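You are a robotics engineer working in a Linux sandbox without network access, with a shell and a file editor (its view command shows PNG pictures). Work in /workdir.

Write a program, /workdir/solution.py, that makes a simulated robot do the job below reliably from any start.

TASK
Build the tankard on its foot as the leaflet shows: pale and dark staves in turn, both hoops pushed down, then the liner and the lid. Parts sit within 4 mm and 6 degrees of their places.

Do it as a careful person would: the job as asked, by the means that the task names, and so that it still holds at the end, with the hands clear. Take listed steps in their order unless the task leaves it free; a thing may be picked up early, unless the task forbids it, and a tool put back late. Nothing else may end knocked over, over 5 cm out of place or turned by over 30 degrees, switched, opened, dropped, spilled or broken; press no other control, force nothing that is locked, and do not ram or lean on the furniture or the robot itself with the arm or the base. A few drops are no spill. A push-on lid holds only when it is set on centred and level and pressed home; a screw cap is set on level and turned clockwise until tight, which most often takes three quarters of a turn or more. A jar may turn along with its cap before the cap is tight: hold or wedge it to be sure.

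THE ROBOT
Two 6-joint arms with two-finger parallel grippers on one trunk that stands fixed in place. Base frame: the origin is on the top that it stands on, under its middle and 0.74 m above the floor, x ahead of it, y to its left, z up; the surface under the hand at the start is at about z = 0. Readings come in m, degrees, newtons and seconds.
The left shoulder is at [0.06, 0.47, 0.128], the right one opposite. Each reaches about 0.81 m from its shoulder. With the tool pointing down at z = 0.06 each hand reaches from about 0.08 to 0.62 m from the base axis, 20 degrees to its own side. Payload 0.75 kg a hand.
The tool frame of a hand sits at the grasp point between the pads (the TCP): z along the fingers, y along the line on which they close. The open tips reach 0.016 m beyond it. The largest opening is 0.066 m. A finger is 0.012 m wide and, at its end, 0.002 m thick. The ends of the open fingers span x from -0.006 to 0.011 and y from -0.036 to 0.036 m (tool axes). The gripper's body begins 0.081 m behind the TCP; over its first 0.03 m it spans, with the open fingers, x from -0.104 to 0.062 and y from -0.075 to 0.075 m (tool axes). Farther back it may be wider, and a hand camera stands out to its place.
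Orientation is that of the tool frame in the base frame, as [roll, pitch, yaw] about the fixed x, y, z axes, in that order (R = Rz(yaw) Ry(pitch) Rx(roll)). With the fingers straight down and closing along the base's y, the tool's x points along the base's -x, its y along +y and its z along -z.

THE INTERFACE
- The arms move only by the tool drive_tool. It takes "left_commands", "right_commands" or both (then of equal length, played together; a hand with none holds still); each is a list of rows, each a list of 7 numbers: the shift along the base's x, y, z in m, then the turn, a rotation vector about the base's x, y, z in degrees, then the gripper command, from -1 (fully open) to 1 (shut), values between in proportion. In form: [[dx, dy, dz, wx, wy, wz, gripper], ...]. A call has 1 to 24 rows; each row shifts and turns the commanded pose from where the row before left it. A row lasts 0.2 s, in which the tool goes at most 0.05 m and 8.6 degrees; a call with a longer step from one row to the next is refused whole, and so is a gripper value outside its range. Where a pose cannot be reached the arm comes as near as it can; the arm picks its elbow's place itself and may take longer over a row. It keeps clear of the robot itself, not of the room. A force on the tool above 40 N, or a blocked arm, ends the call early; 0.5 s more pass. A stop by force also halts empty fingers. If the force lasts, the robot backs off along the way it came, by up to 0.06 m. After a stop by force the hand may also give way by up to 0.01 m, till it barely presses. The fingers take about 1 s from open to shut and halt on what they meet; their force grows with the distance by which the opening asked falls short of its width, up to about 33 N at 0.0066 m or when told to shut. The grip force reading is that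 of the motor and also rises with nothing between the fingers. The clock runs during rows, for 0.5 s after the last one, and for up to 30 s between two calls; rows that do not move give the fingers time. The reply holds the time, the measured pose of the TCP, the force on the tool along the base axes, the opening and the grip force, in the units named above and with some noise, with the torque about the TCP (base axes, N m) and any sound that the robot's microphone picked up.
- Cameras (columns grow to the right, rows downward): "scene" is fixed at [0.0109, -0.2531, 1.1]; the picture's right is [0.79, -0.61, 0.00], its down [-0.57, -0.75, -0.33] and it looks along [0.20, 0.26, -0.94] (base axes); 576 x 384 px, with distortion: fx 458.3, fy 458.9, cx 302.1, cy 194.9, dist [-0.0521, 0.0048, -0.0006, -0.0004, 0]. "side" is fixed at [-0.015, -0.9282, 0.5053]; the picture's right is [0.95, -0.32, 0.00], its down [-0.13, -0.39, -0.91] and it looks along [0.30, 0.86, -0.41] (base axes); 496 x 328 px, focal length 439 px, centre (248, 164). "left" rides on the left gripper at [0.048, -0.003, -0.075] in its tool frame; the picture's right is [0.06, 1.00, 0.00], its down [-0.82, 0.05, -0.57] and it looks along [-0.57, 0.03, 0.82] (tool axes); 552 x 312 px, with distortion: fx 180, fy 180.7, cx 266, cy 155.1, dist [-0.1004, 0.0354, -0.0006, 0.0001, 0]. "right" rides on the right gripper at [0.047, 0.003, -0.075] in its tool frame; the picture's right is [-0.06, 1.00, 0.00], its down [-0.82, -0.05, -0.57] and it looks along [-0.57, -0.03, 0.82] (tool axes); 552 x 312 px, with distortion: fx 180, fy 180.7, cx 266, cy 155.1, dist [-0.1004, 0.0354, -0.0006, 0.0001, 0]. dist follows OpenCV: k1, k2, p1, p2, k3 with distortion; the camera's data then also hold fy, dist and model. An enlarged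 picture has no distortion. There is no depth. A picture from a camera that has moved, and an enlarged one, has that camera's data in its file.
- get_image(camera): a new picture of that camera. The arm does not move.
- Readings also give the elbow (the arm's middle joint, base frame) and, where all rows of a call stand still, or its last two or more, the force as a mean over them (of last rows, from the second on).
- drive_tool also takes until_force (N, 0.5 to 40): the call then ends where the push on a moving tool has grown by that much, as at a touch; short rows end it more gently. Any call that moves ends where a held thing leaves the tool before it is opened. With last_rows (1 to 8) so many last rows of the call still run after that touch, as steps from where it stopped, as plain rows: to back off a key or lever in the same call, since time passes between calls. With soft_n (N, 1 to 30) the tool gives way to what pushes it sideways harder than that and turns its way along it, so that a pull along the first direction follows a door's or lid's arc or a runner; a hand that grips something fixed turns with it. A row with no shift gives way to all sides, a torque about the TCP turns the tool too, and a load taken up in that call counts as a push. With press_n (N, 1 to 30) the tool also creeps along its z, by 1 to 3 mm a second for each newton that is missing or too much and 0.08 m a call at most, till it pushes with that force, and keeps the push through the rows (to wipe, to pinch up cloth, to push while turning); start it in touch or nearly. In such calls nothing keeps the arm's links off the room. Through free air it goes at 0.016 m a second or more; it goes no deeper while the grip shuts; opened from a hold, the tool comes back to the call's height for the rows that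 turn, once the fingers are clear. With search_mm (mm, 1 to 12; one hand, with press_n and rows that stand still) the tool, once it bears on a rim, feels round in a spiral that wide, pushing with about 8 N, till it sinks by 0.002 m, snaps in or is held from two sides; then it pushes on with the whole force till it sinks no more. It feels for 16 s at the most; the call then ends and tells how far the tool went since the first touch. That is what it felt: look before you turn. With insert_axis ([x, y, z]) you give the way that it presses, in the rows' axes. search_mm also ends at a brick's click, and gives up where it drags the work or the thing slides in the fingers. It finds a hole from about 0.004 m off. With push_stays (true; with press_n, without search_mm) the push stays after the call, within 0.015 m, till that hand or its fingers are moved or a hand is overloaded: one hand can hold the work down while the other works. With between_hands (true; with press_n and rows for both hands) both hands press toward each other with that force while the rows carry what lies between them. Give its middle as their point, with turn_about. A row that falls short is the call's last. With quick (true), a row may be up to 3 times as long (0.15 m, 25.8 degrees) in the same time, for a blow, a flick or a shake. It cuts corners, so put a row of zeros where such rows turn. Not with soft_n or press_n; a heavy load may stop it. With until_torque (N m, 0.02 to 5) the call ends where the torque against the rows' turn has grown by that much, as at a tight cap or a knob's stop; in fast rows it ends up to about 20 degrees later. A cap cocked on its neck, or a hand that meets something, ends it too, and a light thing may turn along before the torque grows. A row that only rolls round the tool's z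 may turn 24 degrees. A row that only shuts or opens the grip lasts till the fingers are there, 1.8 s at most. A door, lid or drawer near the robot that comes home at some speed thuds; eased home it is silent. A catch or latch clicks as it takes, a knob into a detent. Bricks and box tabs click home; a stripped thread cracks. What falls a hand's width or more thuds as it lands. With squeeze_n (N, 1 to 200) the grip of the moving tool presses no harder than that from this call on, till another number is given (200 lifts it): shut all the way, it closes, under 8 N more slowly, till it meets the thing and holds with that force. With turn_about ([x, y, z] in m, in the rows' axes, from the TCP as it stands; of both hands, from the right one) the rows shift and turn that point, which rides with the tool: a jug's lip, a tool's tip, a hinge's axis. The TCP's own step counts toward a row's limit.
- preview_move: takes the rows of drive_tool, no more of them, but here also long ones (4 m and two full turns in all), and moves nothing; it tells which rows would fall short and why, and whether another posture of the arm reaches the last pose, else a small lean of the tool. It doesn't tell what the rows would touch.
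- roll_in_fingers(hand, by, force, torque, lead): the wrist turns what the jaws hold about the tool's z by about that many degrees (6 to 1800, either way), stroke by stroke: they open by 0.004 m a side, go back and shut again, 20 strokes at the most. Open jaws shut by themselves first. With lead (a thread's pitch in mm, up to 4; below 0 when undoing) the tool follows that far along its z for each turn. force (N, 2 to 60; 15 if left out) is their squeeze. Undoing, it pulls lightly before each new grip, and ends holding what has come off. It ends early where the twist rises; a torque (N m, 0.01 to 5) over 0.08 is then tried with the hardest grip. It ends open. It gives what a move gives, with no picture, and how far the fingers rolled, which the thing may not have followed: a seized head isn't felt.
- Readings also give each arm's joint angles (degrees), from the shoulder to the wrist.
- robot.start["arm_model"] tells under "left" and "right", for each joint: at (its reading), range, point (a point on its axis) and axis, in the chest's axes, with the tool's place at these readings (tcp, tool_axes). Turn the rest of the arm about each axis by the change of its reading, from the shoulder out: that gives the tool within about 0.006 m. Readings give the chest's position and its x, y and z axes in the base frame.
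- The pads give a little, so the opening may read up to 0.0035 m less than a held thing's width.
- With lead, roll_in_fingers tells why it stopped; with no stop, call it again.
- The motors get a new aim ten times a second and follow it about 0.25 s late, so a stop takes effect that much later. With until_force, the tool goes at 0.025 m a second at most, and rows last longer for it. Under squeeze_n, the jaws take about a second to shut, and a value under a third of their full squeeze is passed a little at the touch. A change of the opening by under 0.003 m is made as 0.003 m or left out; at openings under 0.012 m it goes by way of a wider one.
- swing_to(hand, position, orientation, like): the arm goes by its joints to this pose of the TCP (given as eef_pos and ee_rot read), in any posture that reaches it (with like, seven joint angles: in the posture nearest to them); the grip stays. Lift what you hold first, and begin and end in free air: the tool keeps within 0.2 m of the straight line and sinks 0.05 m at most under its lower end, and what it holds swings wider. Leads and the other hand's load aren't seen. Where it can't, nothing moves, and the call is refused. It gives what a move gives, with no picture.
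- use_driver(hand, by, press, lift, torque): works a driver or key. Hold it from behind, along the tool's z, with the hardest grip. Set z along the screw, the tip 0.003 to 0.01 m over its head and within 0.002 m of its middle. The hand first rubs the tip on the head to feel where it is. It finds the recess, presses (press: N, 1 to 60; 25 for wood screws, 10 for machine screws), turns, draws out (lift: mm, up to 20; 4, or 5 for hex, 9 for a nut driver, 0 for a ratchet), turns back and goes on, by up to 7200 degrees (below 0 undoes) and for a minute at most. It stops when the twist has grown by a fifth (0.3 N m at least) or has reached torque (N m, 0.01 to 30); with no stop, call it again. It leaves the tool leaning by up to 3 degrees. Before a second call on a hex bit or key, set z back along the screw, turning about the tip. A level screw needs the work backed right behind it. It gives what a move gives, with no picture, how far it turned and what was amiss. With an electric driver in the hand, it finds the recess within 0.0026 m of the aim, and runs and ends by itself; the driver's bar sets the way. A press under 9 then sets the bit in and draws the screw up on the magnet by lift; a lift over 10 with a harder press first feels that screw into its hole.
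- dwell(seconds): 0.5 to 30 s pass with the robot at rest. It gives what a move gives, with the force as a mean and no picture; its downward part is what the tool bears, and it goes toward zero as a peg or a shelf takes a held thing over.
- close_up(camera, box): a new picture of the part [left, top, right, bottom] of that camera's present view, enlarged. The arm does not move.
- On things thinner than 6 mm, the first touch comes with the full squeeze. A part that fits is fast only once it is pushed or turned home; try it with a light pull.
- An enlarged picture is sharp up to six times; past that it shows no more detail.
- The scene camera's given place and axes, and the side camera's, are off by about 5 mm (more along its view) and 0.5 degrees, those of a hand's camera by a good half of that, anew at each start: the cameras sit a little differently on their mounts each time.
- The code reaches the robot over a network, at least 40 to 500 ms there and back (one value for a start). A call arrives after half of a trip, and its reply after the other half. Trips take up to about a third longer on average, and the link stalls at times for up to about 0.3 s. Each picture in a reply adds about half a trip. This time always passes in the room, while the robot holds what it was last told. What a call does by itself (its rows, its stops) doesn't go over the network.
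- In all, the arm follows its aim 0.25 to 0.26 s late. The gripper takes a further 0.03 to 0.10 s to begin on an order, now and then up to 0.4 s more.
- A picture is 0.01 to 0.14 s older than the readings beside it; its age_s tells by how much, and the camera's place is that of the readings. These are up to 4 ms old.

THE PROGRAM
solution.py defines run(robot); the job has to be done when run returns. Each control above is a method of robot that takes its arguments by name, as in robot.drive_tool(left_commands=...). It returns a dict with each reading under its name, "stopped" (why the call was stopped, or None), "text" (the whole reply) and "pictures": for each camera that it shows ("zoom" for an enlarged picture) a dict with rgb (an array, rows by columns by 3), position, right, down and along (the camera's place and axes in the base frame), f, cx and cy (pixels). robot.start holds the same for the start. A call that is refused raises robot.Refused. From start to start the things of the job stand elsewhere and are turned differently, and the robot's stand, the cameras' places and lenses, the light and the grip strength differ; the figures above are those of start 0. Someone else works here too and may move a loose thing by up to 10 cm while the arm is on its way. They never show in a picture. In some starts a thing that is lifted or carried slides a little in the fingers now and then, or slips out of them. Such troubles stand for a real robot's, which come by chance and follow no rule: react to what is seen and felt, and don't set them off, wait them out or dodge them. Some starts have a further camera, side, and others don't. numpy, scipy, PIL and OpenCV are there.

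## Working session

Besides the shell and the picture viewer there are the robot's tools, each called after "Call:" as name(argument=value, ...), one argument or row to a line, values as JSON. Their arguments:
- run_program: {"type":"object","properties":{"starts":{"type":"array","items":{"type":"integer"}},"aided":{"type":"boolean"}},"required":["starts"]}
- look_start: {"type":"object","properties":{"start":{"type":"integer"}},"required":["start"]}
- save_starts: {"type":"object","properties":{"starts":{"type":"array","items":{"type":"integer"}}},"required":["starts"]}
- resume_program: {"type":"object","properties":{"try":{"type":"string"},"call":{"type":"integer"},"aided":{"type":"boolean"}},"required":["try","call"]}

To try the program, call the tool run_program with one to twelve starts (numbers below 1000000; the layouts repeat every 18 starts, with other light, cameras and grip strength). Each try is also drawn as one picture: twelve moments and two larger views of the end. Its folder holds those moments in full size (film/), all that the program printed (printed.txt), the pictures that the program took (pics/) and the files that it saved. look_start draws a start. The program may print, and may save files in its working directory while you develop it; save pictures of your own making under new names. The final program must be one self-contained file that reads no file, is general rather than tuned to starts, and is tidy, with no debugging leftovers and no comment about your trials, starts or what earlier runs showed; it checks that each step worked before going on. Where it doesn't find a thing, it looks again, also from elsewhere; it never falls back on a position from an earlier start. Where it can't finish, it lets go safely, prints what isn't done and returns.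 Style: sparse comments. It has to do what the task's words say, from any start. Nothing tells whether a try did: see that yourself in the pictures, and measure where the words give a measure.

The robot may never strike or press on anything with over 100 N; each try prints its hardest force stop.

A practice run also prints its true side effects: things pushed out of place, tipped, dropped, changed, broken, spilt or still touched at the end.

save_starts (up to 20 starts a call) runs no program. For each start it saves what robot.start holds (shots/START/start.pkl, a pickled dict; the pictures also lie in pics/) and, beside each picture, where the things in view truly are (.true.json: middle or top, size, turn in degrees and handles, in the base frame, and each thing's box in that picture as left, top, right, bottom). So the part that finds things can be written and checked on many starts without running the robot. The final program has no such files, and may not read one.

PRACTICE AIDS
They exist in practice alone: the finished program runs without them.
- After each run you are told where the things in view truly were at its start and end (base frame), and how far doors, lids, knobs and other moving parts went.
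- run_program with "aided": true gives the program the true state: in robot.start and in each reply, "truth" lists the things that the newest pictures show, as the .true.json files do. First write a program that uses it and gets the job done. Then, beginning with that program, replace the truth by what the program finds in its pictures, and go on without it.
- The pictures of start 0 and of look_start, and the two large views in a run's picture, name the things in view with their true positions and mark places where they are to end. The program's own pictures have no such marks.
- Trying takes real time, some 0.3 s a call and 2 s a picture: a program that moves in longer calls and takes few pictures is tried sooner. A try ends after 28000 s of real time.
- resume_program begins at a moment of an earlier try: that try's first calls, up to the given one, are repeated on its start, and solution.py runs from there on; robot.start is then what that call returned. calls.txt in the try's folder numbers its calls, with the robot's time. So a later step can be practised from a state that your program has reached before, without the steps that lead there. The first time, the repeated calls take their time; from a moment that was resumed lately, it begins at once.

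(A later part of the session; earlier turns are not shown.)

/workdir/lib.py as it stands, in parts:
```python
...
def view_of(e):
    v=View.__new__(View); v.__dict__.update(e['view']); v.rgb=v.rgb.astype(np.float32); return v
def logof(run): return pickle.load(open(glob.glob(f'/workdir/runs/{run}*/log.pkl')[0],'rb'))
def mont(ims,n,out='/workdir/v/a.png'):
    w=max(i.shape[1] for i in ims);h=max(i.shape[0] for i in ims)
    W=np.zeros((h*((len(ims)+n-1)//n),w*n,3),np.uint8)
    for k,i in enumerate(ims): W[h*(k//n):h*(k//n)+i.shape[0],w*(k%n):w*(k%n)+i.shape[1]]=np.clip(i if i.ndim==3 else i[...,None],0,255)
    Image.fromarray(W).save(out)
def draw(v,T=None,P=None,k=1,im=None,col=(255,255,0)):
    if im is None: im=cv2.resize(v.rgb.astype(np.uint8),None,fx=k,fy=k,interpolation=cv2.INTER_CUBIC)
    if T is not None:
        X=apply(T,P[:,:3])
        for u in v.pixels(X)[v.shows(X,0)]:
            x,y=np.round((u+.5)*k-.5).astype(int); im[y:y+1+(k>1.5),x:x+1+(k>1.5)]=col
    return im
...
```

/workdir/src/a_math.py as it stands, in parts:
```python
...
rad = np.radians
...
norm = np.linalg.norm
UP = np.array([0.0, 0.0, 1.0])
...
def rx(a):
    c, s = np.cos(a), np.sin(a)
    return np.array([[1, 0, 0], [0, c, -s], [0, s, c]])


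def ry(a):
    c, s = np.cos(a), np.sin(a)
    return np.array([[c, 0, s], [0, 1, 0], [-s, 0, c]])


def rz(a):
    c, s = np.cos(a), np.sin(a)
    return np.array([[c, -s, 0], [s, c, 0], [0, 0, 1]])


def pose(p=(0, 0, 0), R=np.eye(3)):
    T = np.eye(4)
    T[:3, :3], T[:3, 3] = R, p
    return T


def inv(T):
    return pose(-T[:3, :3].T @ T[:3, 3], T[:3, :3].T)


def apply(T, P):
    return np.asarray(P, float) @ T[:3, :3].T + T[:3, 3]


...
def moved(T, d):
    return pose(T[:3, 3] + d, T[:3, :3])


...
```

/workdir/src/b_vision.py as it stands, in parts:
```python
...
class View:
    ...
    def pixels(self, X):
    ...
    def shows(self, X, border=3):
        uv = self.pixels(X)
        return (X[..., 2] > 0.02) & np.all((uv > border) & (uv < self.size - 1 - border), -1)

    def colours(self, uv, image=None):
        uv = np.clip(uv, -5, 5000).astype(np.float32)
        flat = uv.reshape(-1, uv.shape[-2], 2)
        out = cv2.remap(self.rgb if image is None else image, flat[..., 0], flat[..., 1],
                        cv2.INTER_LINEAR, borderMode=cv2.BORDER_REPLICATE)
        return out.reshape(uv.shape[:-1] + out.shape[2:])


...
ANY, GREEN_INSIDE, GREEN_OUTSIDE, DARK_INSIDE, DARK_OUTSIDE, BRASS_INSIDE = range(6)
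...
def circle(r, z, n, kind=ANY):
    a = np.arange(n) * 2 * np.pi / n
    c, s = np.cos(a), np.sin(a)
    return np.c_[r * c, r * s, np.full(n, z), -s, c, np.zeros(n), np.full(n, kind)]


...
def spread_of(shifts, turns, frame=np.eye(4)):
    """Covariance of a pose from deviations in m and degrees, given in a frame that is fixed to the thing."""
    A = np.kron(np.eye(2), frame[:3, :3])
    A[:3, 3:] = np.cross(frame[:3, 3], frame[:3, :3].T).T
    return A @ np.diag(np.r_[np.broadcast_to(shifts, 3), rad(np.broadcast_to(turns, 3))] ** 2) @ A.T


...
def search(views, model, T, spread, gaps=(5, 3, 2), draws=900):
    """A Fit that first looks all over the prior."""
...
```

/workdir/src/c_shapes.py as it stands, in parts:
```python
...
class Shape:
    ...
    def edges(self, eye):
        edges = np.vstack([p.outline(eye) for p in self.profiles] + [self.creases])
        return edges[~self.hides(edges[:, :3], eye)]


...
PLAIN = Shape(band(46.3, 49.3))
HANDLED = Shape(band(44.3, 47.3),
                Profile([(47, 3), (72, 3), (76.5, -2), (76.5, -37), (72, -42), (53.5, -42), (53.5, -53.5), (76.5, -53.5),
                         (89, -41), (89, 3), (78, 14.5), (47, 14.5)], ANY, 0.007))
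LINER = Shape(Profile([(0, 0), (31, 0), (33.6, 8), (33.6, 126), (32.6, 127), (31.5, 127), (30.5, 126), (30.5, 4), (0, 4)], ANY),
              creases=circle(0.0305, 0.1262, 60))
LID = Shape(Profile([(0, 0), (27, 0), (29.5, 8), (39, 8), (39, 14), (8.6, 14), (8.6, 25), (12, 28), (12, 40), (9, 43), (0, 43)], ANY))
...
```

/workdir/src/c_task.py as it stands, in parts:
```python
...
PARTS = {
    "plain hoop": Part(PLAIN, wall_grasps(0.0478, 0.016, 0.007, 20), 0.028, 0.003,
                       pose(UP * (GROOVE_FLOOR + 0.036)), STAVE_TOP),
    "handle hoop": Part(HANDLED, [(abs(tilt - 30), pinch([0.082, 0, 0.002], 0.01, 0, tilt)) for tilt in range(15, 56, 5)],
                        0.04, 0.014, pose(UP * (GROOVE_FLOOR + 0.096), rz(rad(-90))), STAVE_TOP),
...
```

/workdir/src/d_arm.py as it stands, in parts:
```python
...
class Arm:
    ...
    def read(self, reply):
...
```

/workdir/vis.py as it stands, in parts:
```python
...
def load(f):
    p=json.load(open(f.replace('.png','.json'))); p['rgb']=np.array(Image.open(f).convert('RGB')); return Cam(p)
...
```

View /workdir/v/a.png

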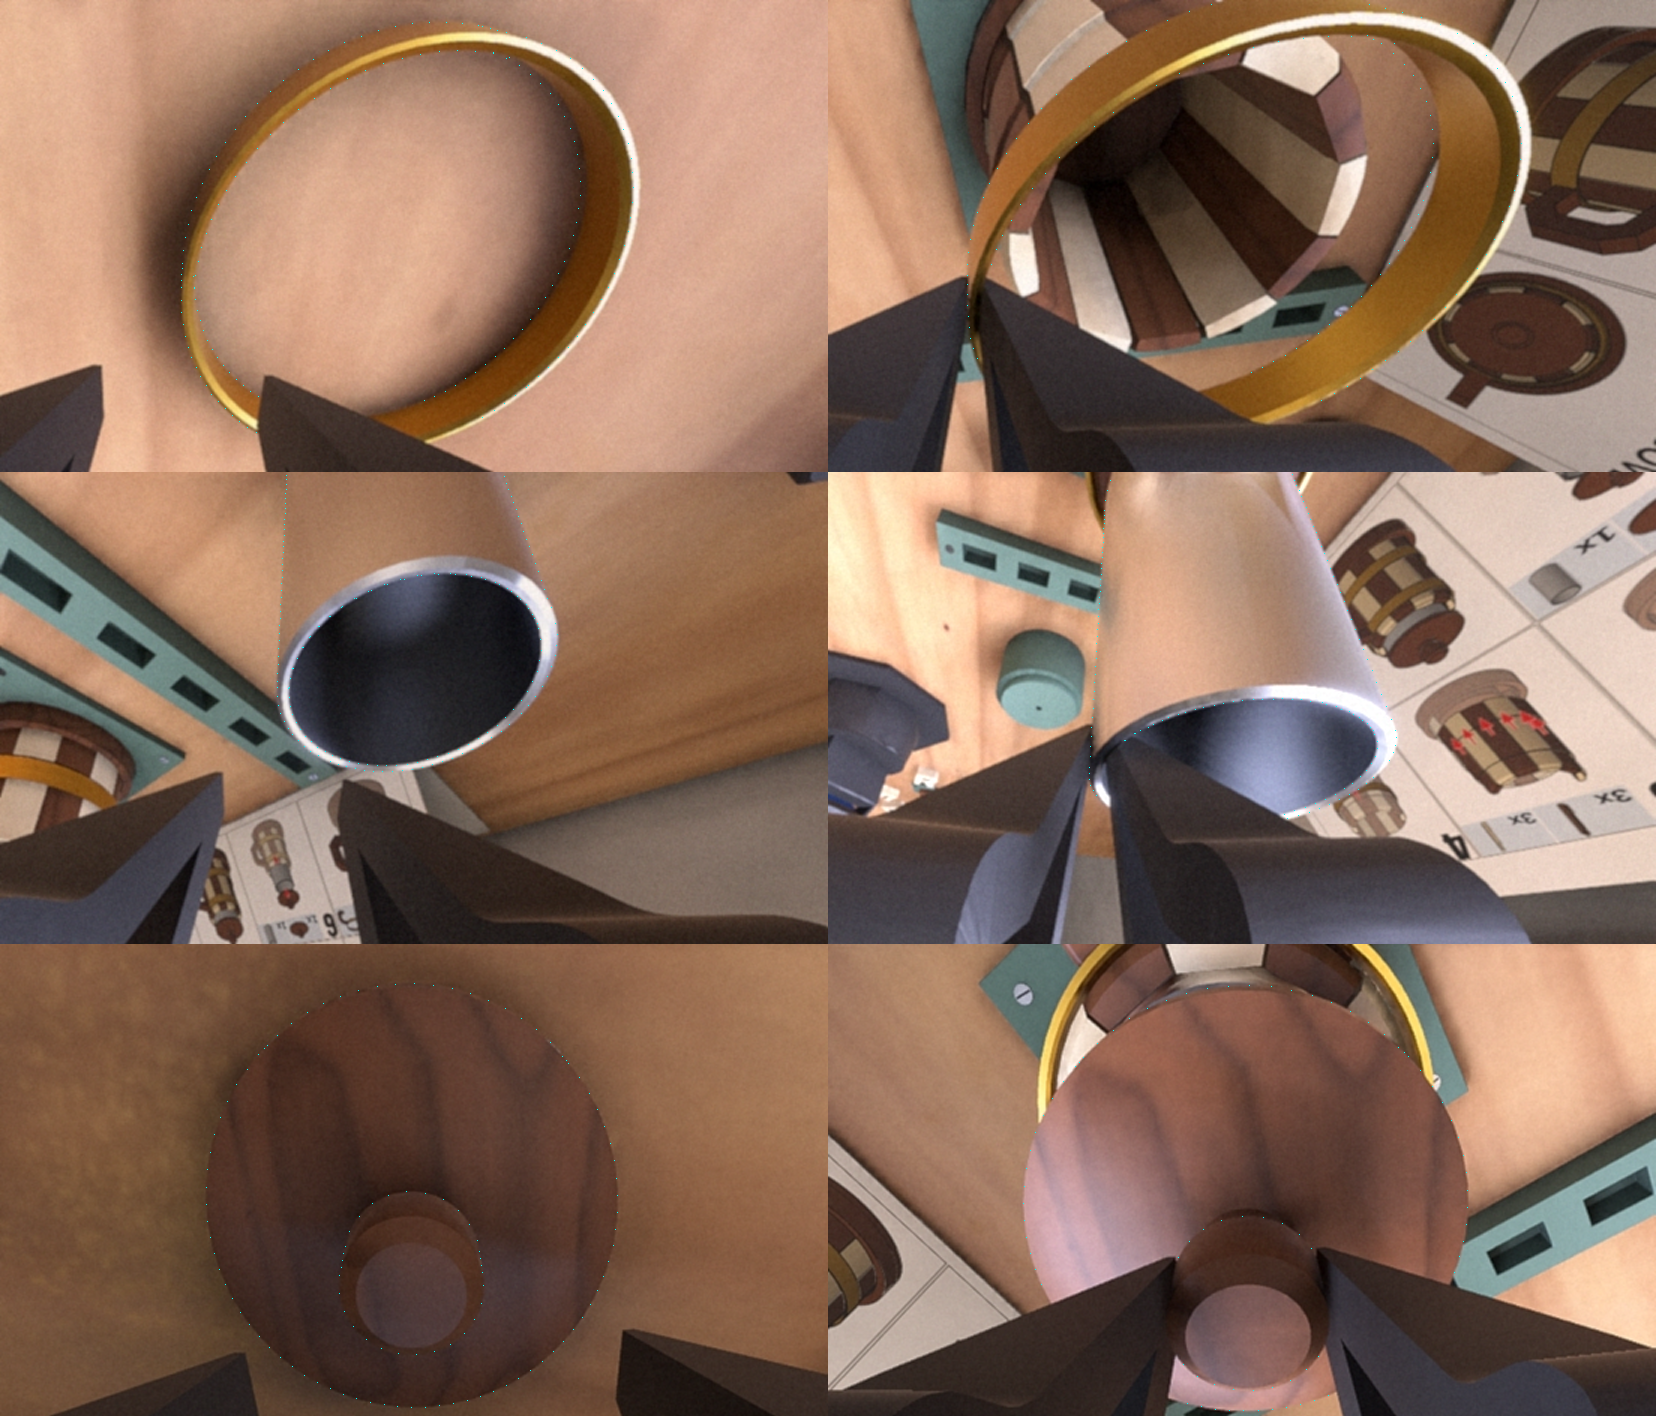

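```bash
cd /workdir && cat shape.py | head -50; python3 - <<'E'
exec(open('/workdir/lib.py').read())
L=logof('014')
print([(i,e['tag'],[k for k in e if k not in('tag','view','n')]) for i,e in enumerate(L)][:40])
E
```

```text
exec(open('/workdir/lib.py').read())
from scipy.optimize import least_squares
def silhouette(r0,z0,r1,z1,eye,n):
    """the two outline lines of a cone frustum"""
    k=(r1-r0)/(z1-z0); d=np.hypot(*eye[:2]); c=(r0+k*(eye[2]-z0))/d
    if abs(c)>=1: return np.zeros((0,7))
    a=np.arctan2(eye[1],eye[0]); g=np.arccos(c)
    return np.vstack([line(polar(r0,a+s*g,z0),polar(r1,a+s*g,z1),n) for s in (1,-1)])
def bundle(es,model,p,T0,sp,reaches=(7,5,3,2),prior=(.002,.5)):
    """model(p,eye)->edges,mask"""
    p=np.array(p,float); n=len(p); x=np.zeros(n+6+6*len(es)); sp=np.broadcast_to(sp,n)
    views=[view_of(e) for e in es]
    def Ts(x): return [twist(x[n+6+6*i:n+12+6*i])@inv(e['cam'])@T0@twist(x[n:n+6]) for i,e in enumerate(es)]
    sig=np.r_[sp,[.005]*3,[rad(3)]*3,np.tile(np.r_[[prior[0]]*3,[rad(prior[1])]*3],len(es))]
    for reach in reaches:
        obs=[]
        for v,T in zip(views,Ts(x)):
            eye=inv(T)[:3,3]; E,m=model(p+x[:n],eye); m=m&v.shows(apply(T,E[:,:3]))
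            uv,nn,ok=find_edges(v,T,E[m],reach); obs.append((eye,np.where(m)[0][ok],uv[ok],nn[ok]))
        def res(y):
            y=y*sig
            return np.concatenate([((v.pixels(apply(T,model(p+y[:n],eye)[0][i,:3]))-uv)*nn).sum(1) for v,T,(eye,i,uv,nn) in zip(views,Ts(y),obs)]+[y/sig*.5])
        x=least_squares(res,x/sig,loss='cauchy',f_scale=max(.5,reach/4),max_nfev=12).x*sig
    r=res(x/sig); print('p',(p+x[:n])*1e3,'pose',x[n:n+6]*[1e3,1e3,1e3,57,57,57],'med',np.median(np.abs(r)))
    ims=[]
    for v,T in zip(views,Ts(x)):
        E,m=model(p+x[:n],inv(T)[:3,3]); ims.append(draw(v,T,E[m],1.6,col=(0,255,255)))
    return p+x[:n],ims
def facing(E,eye,normal_r,normal_z):
    a=unit(E[:,:2]); nrm=np.c_[a*normal_r,np.full(len(E),normal_z)]
    return ((eye-E[:,:3])*nrm).sum(1)>0
[(0, 'plain', ['cam', 'az', 'tilt']), (1, 'plain', ['cam', 'az', 'tilt']), (2, 'plain', ['cam', 'az', 'tilt']), (3, 'plain', ['cam', 'az', 'tilt']), (4, 'liner', ['cam', 'az', 'tilt']), (5, 'liner', ['cam', 'az', 'tilt']), (6, 'liner', ['cam', 'az', 'tilt']), (7, 'liner', ['cam', 'az', 'tilt']), (8, 'handle', ['cam', 'az', 'tilt']), (9, 'handle', ['cam', 'az', 'tilt']), (10, 'handle', ['cam', 'az', 'tilt']), (11, 'handle', ['cam', 'az', 'tilt']), (12, 'handle', ['cam', 'az', 'tilt']), (13, 'lid', ['cam', 'az', 'tilt']), (14, 'lid', ['cam', 'az', 'tilt']), (15, 'lid', ['cam', 'az', 'tilt']), (16, 'stand', ['cam', 'az', 'tilt']), (17, 'stand', ['cam', 'az', 'tilt']), (18, 'stand', ['cam', 'az', 'tilt']), (19, 'stand', ['cam', 'az', 'tilt']), (20, 'ring', ['cam', 'az', 'tilt']), (21, 'ring', ['cam', 'az', 'tilt']), (22, 'ring', ['cam', 'az', 'tilt']), (23, 'ring', ['cam', 'az', 'tilt'])]
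```

```bash
cd /workdir && cat > t9.py <<'E'
exec(open('/workdir/lib.py').read())
L=logof('014')
R=rz(rad(-160))@ry(rad(-28)); T0=pose(np.array([0.019,-0.343,0.016])-R@[.021,0,-.019],R)
ims=[]
for e in L[8:13]:
    v=view_of(e); f=search([v],HANDLED.edges,inv(e['cam'])@T0,spread_of(.003,2))
    print(f.count,f.share,f.x*[1e3,1e3,1e3,57,57,57])
    ims.append(draw(v,f.T,HANDLED.edges(inv(f.T)[:3,3]),1.7,col=(0,255,255)))
mont(ims,2)
E
python3 t9.py
```

```text
206 0.7228070175438597 [ 0.31  0.98  0.68 -0.24 -1.03 -0.79]
186 0.6038961038961039 [ 0.38  0.53 -0.02  0.59 -0.36  0.32]
183 0.6267123287671232 [ 0.03  1.34 -0.3  -0.37 -0.24  0.53]
156 0.5591397849462365 [ 0.3   1.22  0.22  0.16 -0.24 -0.35]
203 0.6744186046511628 [-0.09  0.77  0.49  0.46 -0.21 -0.42]
```

View /workdir/v/a.png

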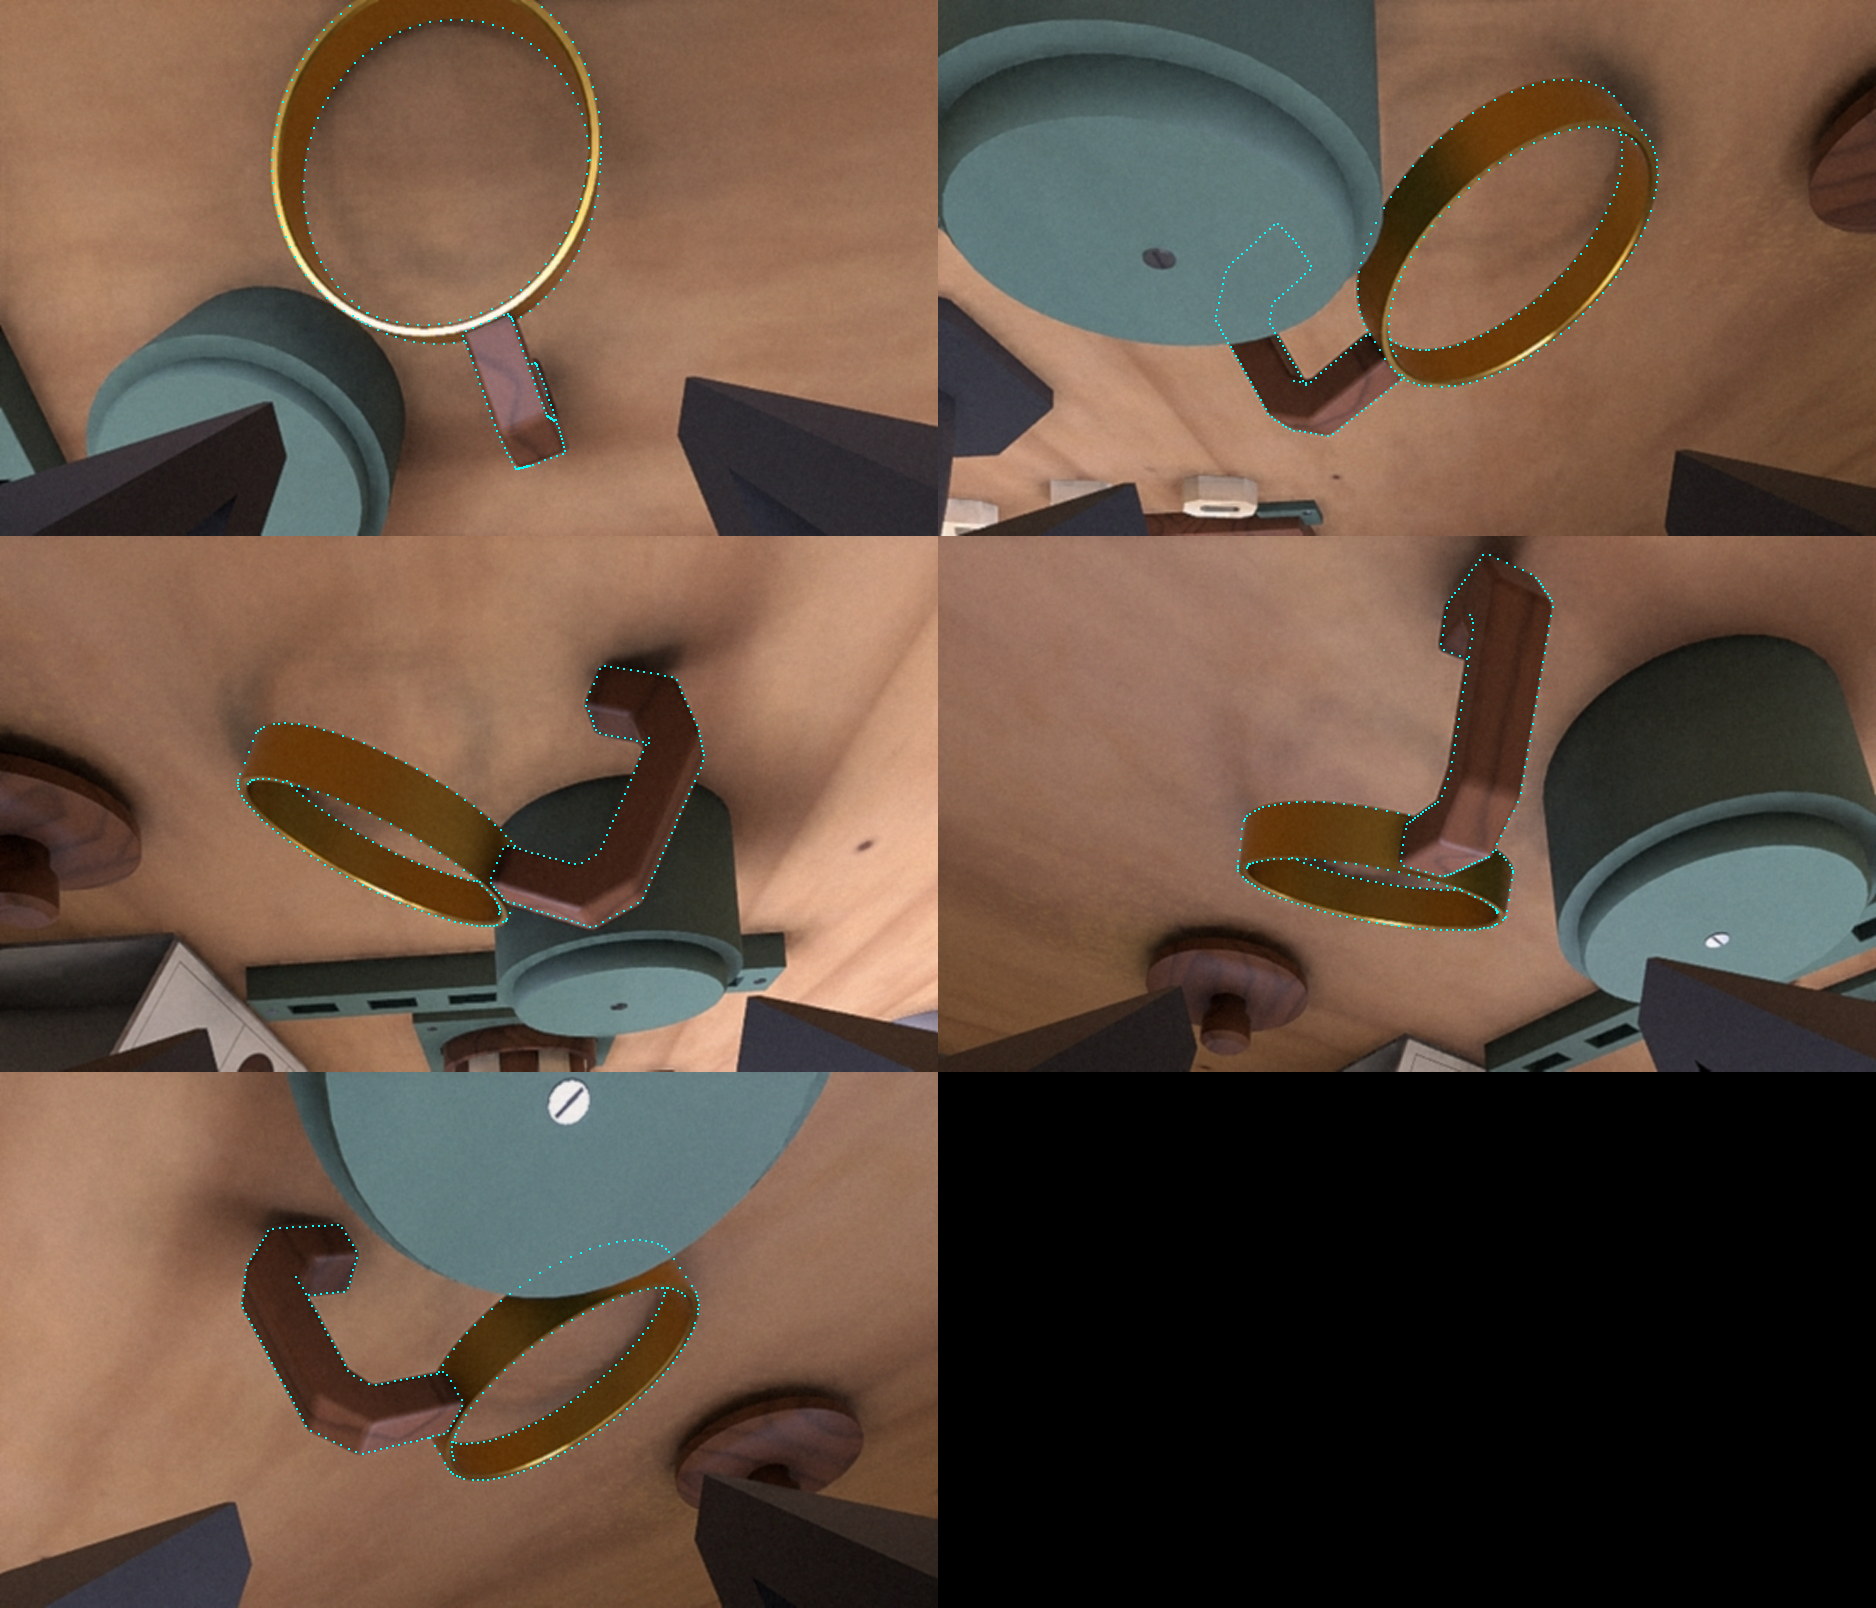

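```bash
cd /workdir && python3 - <<'E'
import re
s=open('src/c_shapes.py').read()
s=s.replace("""(53.5, -42), (53.5, -53.5), (76.5, -53.5),
                         (89, -41), (89, 3), (78, 14.5), (47, 14.5)], ANY, 0.007))""","""(53.5, -42), (53.5, -53), (76, -53),
                         (88.4, -40.5), (88.4, 3), (77.5, 14.3), (47, 14.3)], ANY, 0.0068))""")
open('src/c_shapes.py','w').write(s)
E
cat > src/c_spot.py <<'E'


# ----------------------------------------------------- spotting loose parts

BRASS, WALNUT, STEEL = range(3)


def tints(rgb):
    """How much each pixel looks like brass, dark wood and steel."""
    r, g, b = np.moveaxis(np.log(cv2.GaussianBlur(rgb, (0, 0), 0.6) + 12), -1, 0)
    warm = (r - g > 0.1) & (g - b > 0.1)
    yellow = 2 * g - r - b
    yellow = yellow - (np.median(yellow[warm]) if warm.any() else 0)
    steel = (0.3 - (r - b)) / 0.25 * (r < np.log(240))
    return np.dstack([(yellow - 0.05) / 0.3, (-yellow - 0.03) / 0.15 * (r - g > 0.15), steel]).clip(0, 1).astype(np.float32)


def patch(tint, inside, *beside):
    """Points that should show a tint, and groups of points beside them that should not."""
    return tint, [np.asarray(points)[:, :3] for points in (inside, *beside)]


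def quarters(r, z):
    return np.split(circle(r, z, 16), 4)


def ring_patch(r):
    return patch(BRASS, np.vstack([circle(r, z, 24) for z in (0.004, 0.012)]), circle(0.015, 0.008, 8), *quarters(r + 0.022, 0.008))


def disc_patch(tint, r, z):
    return patch(tint, np.vstack([circle(r * k, z, 12) for k in (0.45, 0.85)]), *quarters(r + 0.014, z))


def spot(view, camera, clear, patches, rests):
    """The likeliest poses of a thing in a picture, as (score, pose), from its poses at rest over the origin."""
    image, cell, rim = tints(view.rgb), 0.004, 35
    x, y = np.mgrid[-0.55:0.42:cell, -0.68:0.68:cell]
    layers = {}

    def layer(k):
        if k not in layers:
            X = apply(inv(camera), np.dstack([x, y, np.full(x.shape, k * cell)]))
            shown = (view.shows(X, 0) & clear(X))[..., None].astype(np.float32)
            layers[k] = np.moveaxis(np.dstack([view.colours(view.pixels(X), image) * shown, shown]), -1, 0).copy()
        return layers[k]

    def mean(points, channel):
        return sum(layer(k)[channel, rim + i:i - rim, rim + j:j - rim] for i, j, k in np.round(points / cell).astype(int)) / len(points)

    def score(T, tint, groups):
        inside, *beside = [apply(T, points) for points in groups]
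        return mean(inside, tint) - np.max([mean(points, tint) for points in beside], 0)

    scores = np.array([np.average([score(T, *p) for p in patches], 0, 0.5 ** np.arange(len(patches))) for T in rests])
    best, out = scores.max(0), []
    for _ in range(3):
        i, j = np.unravel_index(best.argmax(), best.shape)
        out.append((best[i, j], moved(rests[scores[:, i, j].argmax()], [x[i + rim, 0], y[0, j + rim], 0])))
        best[max(0, i - 10):i + 10, max(0, j - 10):j + 10] = 0
    return out
E
cat > t10.py <<'E'
exec(open('/workdir/lib.py').read())
import json,time
FOOT={0:(.32,-.04),4:(.32,-.04),17:(.32,-.04),6:(.32,.01),15:(.32,.01),2:(.37,-.04),10:(.37,-.04),14:(.37,-.04),13:(.27,.01),16:(.27,-.04)}
bar=np.array([[.056,0,.009],[.066,0,.009],[.076,0,.006],[.082,0,-.004],[.082,0,-.018],[.082,0,-.032],[.074,0,-.046],[.062,0,-.048]])
P={'plain hoop':([ring_patch(.0478)],[np.eye(4)]),
 'handle hoop':([ring_patch(.0458),patch(WALNUT,bar,np.vstack([bar+[0,.03,0],bar-[0,.03,0]]))],[pose(R=rz(rad(a)))@T for a in range(0,360,10) for T in (pose(UP*.0222,ry(rad(-28))),pose(UP*.016,rx(np.pi)),pose(UP*.061))]),
 'liner':([disc_patch(STEEL,.033,.127)],[np.eye(4)]),'lid':([disc_patch(WALNUT,.039,.012)],[np.eye(4)])}
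for n in map(int,sys.argv[1:]):
    f=FOOT.get(n,(.37,.01)); th={}
    for c in ('scene','left','right'):
        for t in json.load(open(f'shots/{n}/pics/000_{c}.true.json'))['things']: th[t['name']]=t
    job=pickle.load(open(f'runs/017_start{n}/job.pkl','rb'))
    for name,(pt,rests) in P.items():
        t=[v for k,v in th.items() if name in k]
        c=np.array(t[0]['centre'])-[*f,0] if t else np.zeros(3)
        out=[];t0=time.time()
        for e in logof(f'017_start{n}'):
            if (e['side']>0)!=(name in('plain hoop','liner')): continue
            seat=inv(e['tool'])@e['cam']
            def clear(X):
                d=X@seat[:3,:3].T; return (d[...,0]>-.52*d[...,2])|(np.abs(d[...,1])<.32*d[...,2])
            r=spot(view_of(e),e['cam'],clear,pt,rests)
            sh={'plain hoop':PLAIN,'handle hoop':HANDLED,'liner':LINER,'lid':LID}[name]
            er=[norm(apply(T,sh.middle)-c)*1e3 for s,T in r]
            good=[(s,d) for (s,T),d in zip(r,er) if d<15]; bad=max(s for (s,T),d in zip(r,er) if d>=15)
            out.append((f'{good[0][0]:.2f}({good[0][1]:.0f})' if good else '-')+f'/{bad:.2f}')
        print(n,name[:5],' '.join(out),f'{time.time()-t0:.1f}s')
E
python3 t10.py 3 6 7 9 11 12 13 14 15 17
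```

```text
3 plain -/0.13 0.36(4)/0.15 0.30(2)/0.14 0.45(4)/0.28 0.2s
3 handl -/0.35 0.40(1)/0.29 -/0.36 0.58(2)/0.32 1.8s
3 liner -/0.65 0.80(5)/0.73 0.70(5)/0.43 -/0.30 0.1s
3 lid 0.69(1)/0.37 0.80(4)/0.27 0.87(5)/0.53 0.78(4)/0.32 0.1s
6 plain 0.49(3)/0.16 0.49(1)/0.16 0.49(3)/0.14 0.06(6)/0.06 0.2s
6 handl -/0.47 -/0.32 -/0.37 0.56(1)/0.25 2.0s
6 liner -/0.66 0.78(4)/0.68 -/0.42 0.83(2)/0.45 0.1s
6 lid -/0.32 0.89(1)/0.21 0.88(7)/0.53 0.94(4)/0.37 0.1s
7 plain 0.42(1)/0.13 0.35(1)/0.14 0.67(1)/0.14 0.26(1)/0.17 0.2s
7 handl -/0.36 -/0.48 -/0.36 0.33(6)/0.26 2.1s
7 liner 0.67(6)/0.67 -/0.70 -/0.43 0.75(10)/0.74 0.1s
7 lid 0.85(1)/0.26 -/0.40 0.92(1)/0.52 0.77(11)/0.48 0.1s
9 plain -/0.13 0.38(1)/0.14 -/0.10 0.29(6)/0.25 0.2s
9 handl -/0.37 -/0.41 -/0.37 0.27(6)/0.20 2.0s
9 liner -/0.67 0.79(5)/0.68 0.62(2)/0.42 -/0.35 0.1s
9 lid 0.72(4)/0.28 0.70(4)/0.26 0.75(5)/0.55 0.79(6)/0.10 0.1s
11 plain 0.54(1)/0.14 0.46(1)/0.13 0.62(3)/0.23 0.12(5)/0.08 0.2s
11 handl 0.76(2)/0.39 -/0.30 -/0.37 0.62(2)/0.35 1.6s
11 liner -/0.50 0.75(4)/0.70 -/0.40 -/0.44 0.1s
11 lid 0.76(5)/0.37 -/0.67 0.84(8)/0.56 0.77(5)/0.39 0.1s
12 plain 0.45(1)/0.12 0.61(3)/0.17 0.64(1)/0.19 0.32(1)/0.13 0.2s
12 handl 0.49(3)/0.36 -/0.38 -/0.37 0.72(4)/0.31 1.9s
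12 liner -/0.73 -/0.65 -/0.48 -/0.51 0.1s
12 lid 0.80(2)/0.37 0.73(13)/0.27 0.88(2)/0.56 0.82(7)/0.40 0.1s
13 plain 0.43(4)/0.12 0.21(4)/0.13 0.33(4)/0.14 0.38(4)/0.13 0.2s
13 handl 0.61(2)/0.38 -/0.31 0.69(3)/0.39 0.51(6)/0.34 1.9s
13 liner 0.91(6)/0.67 -/0.76 0.99(3)/0.42 0.71(13)/0.50 0.1s
13 lid 0.84(4)/0.29 0.79(6)/0.37 0.86(3)/0.54 0.71(5)/0.33 0.1s
14 plain 0.26(3)/0.15 0.26(3)/0.13 0.38(1)/0.14 0.38(3)/0.12 0.3s
14 handl 0.41(4)/0.37 0.32(3)/0.30 0.42(4)/0.38 0.30(7)/0.34 1.6s
14 liner -/0.71 0.96(5)/0.74 -/0.39 -/0.75 0.1s
14 lid 0.80(6)/0.56 0.75(5)/0.57 0.92(2)/0.54 0.83(9)/0.47 0.1s
15 plain 0.71(2)/0.16 0.74(4)/0.17 0.56(2)/0.15 0.78(2)/0.19 0.2s
15 handl 0.44(5)/0.38 0.46(2)/0.31 -/0.36 0.61(2)/0.30 1.8s
15 liner 0.65(7)/0.63 -/0.66 0.77(8)/0.34 -/0.29 0.1s
15 lid 0.76(8)/0.27 0.79(5)/0.30 0.82(6)/0.51 0.74(4)/0.37 0.1s
17 plain 0.45(4)/0.15 0.40(1)/0.14 0.62(4)/0.15 0.23(3)/0.09 0.2s
17 handl 0.49(3)/0.39 0.46(3)/0.31 0.44(4)/0.37 0.30(8)/0.33 1.8s
17 liner -/0.61 0.66(12)/0.87 0.44(9)/0.45 -/0.74 0.1s
17 lid 0.68(12)/0.34 0.84(9)/0.47 0.77(4)/0.47 0.78(3)/0.27 0.1s
```

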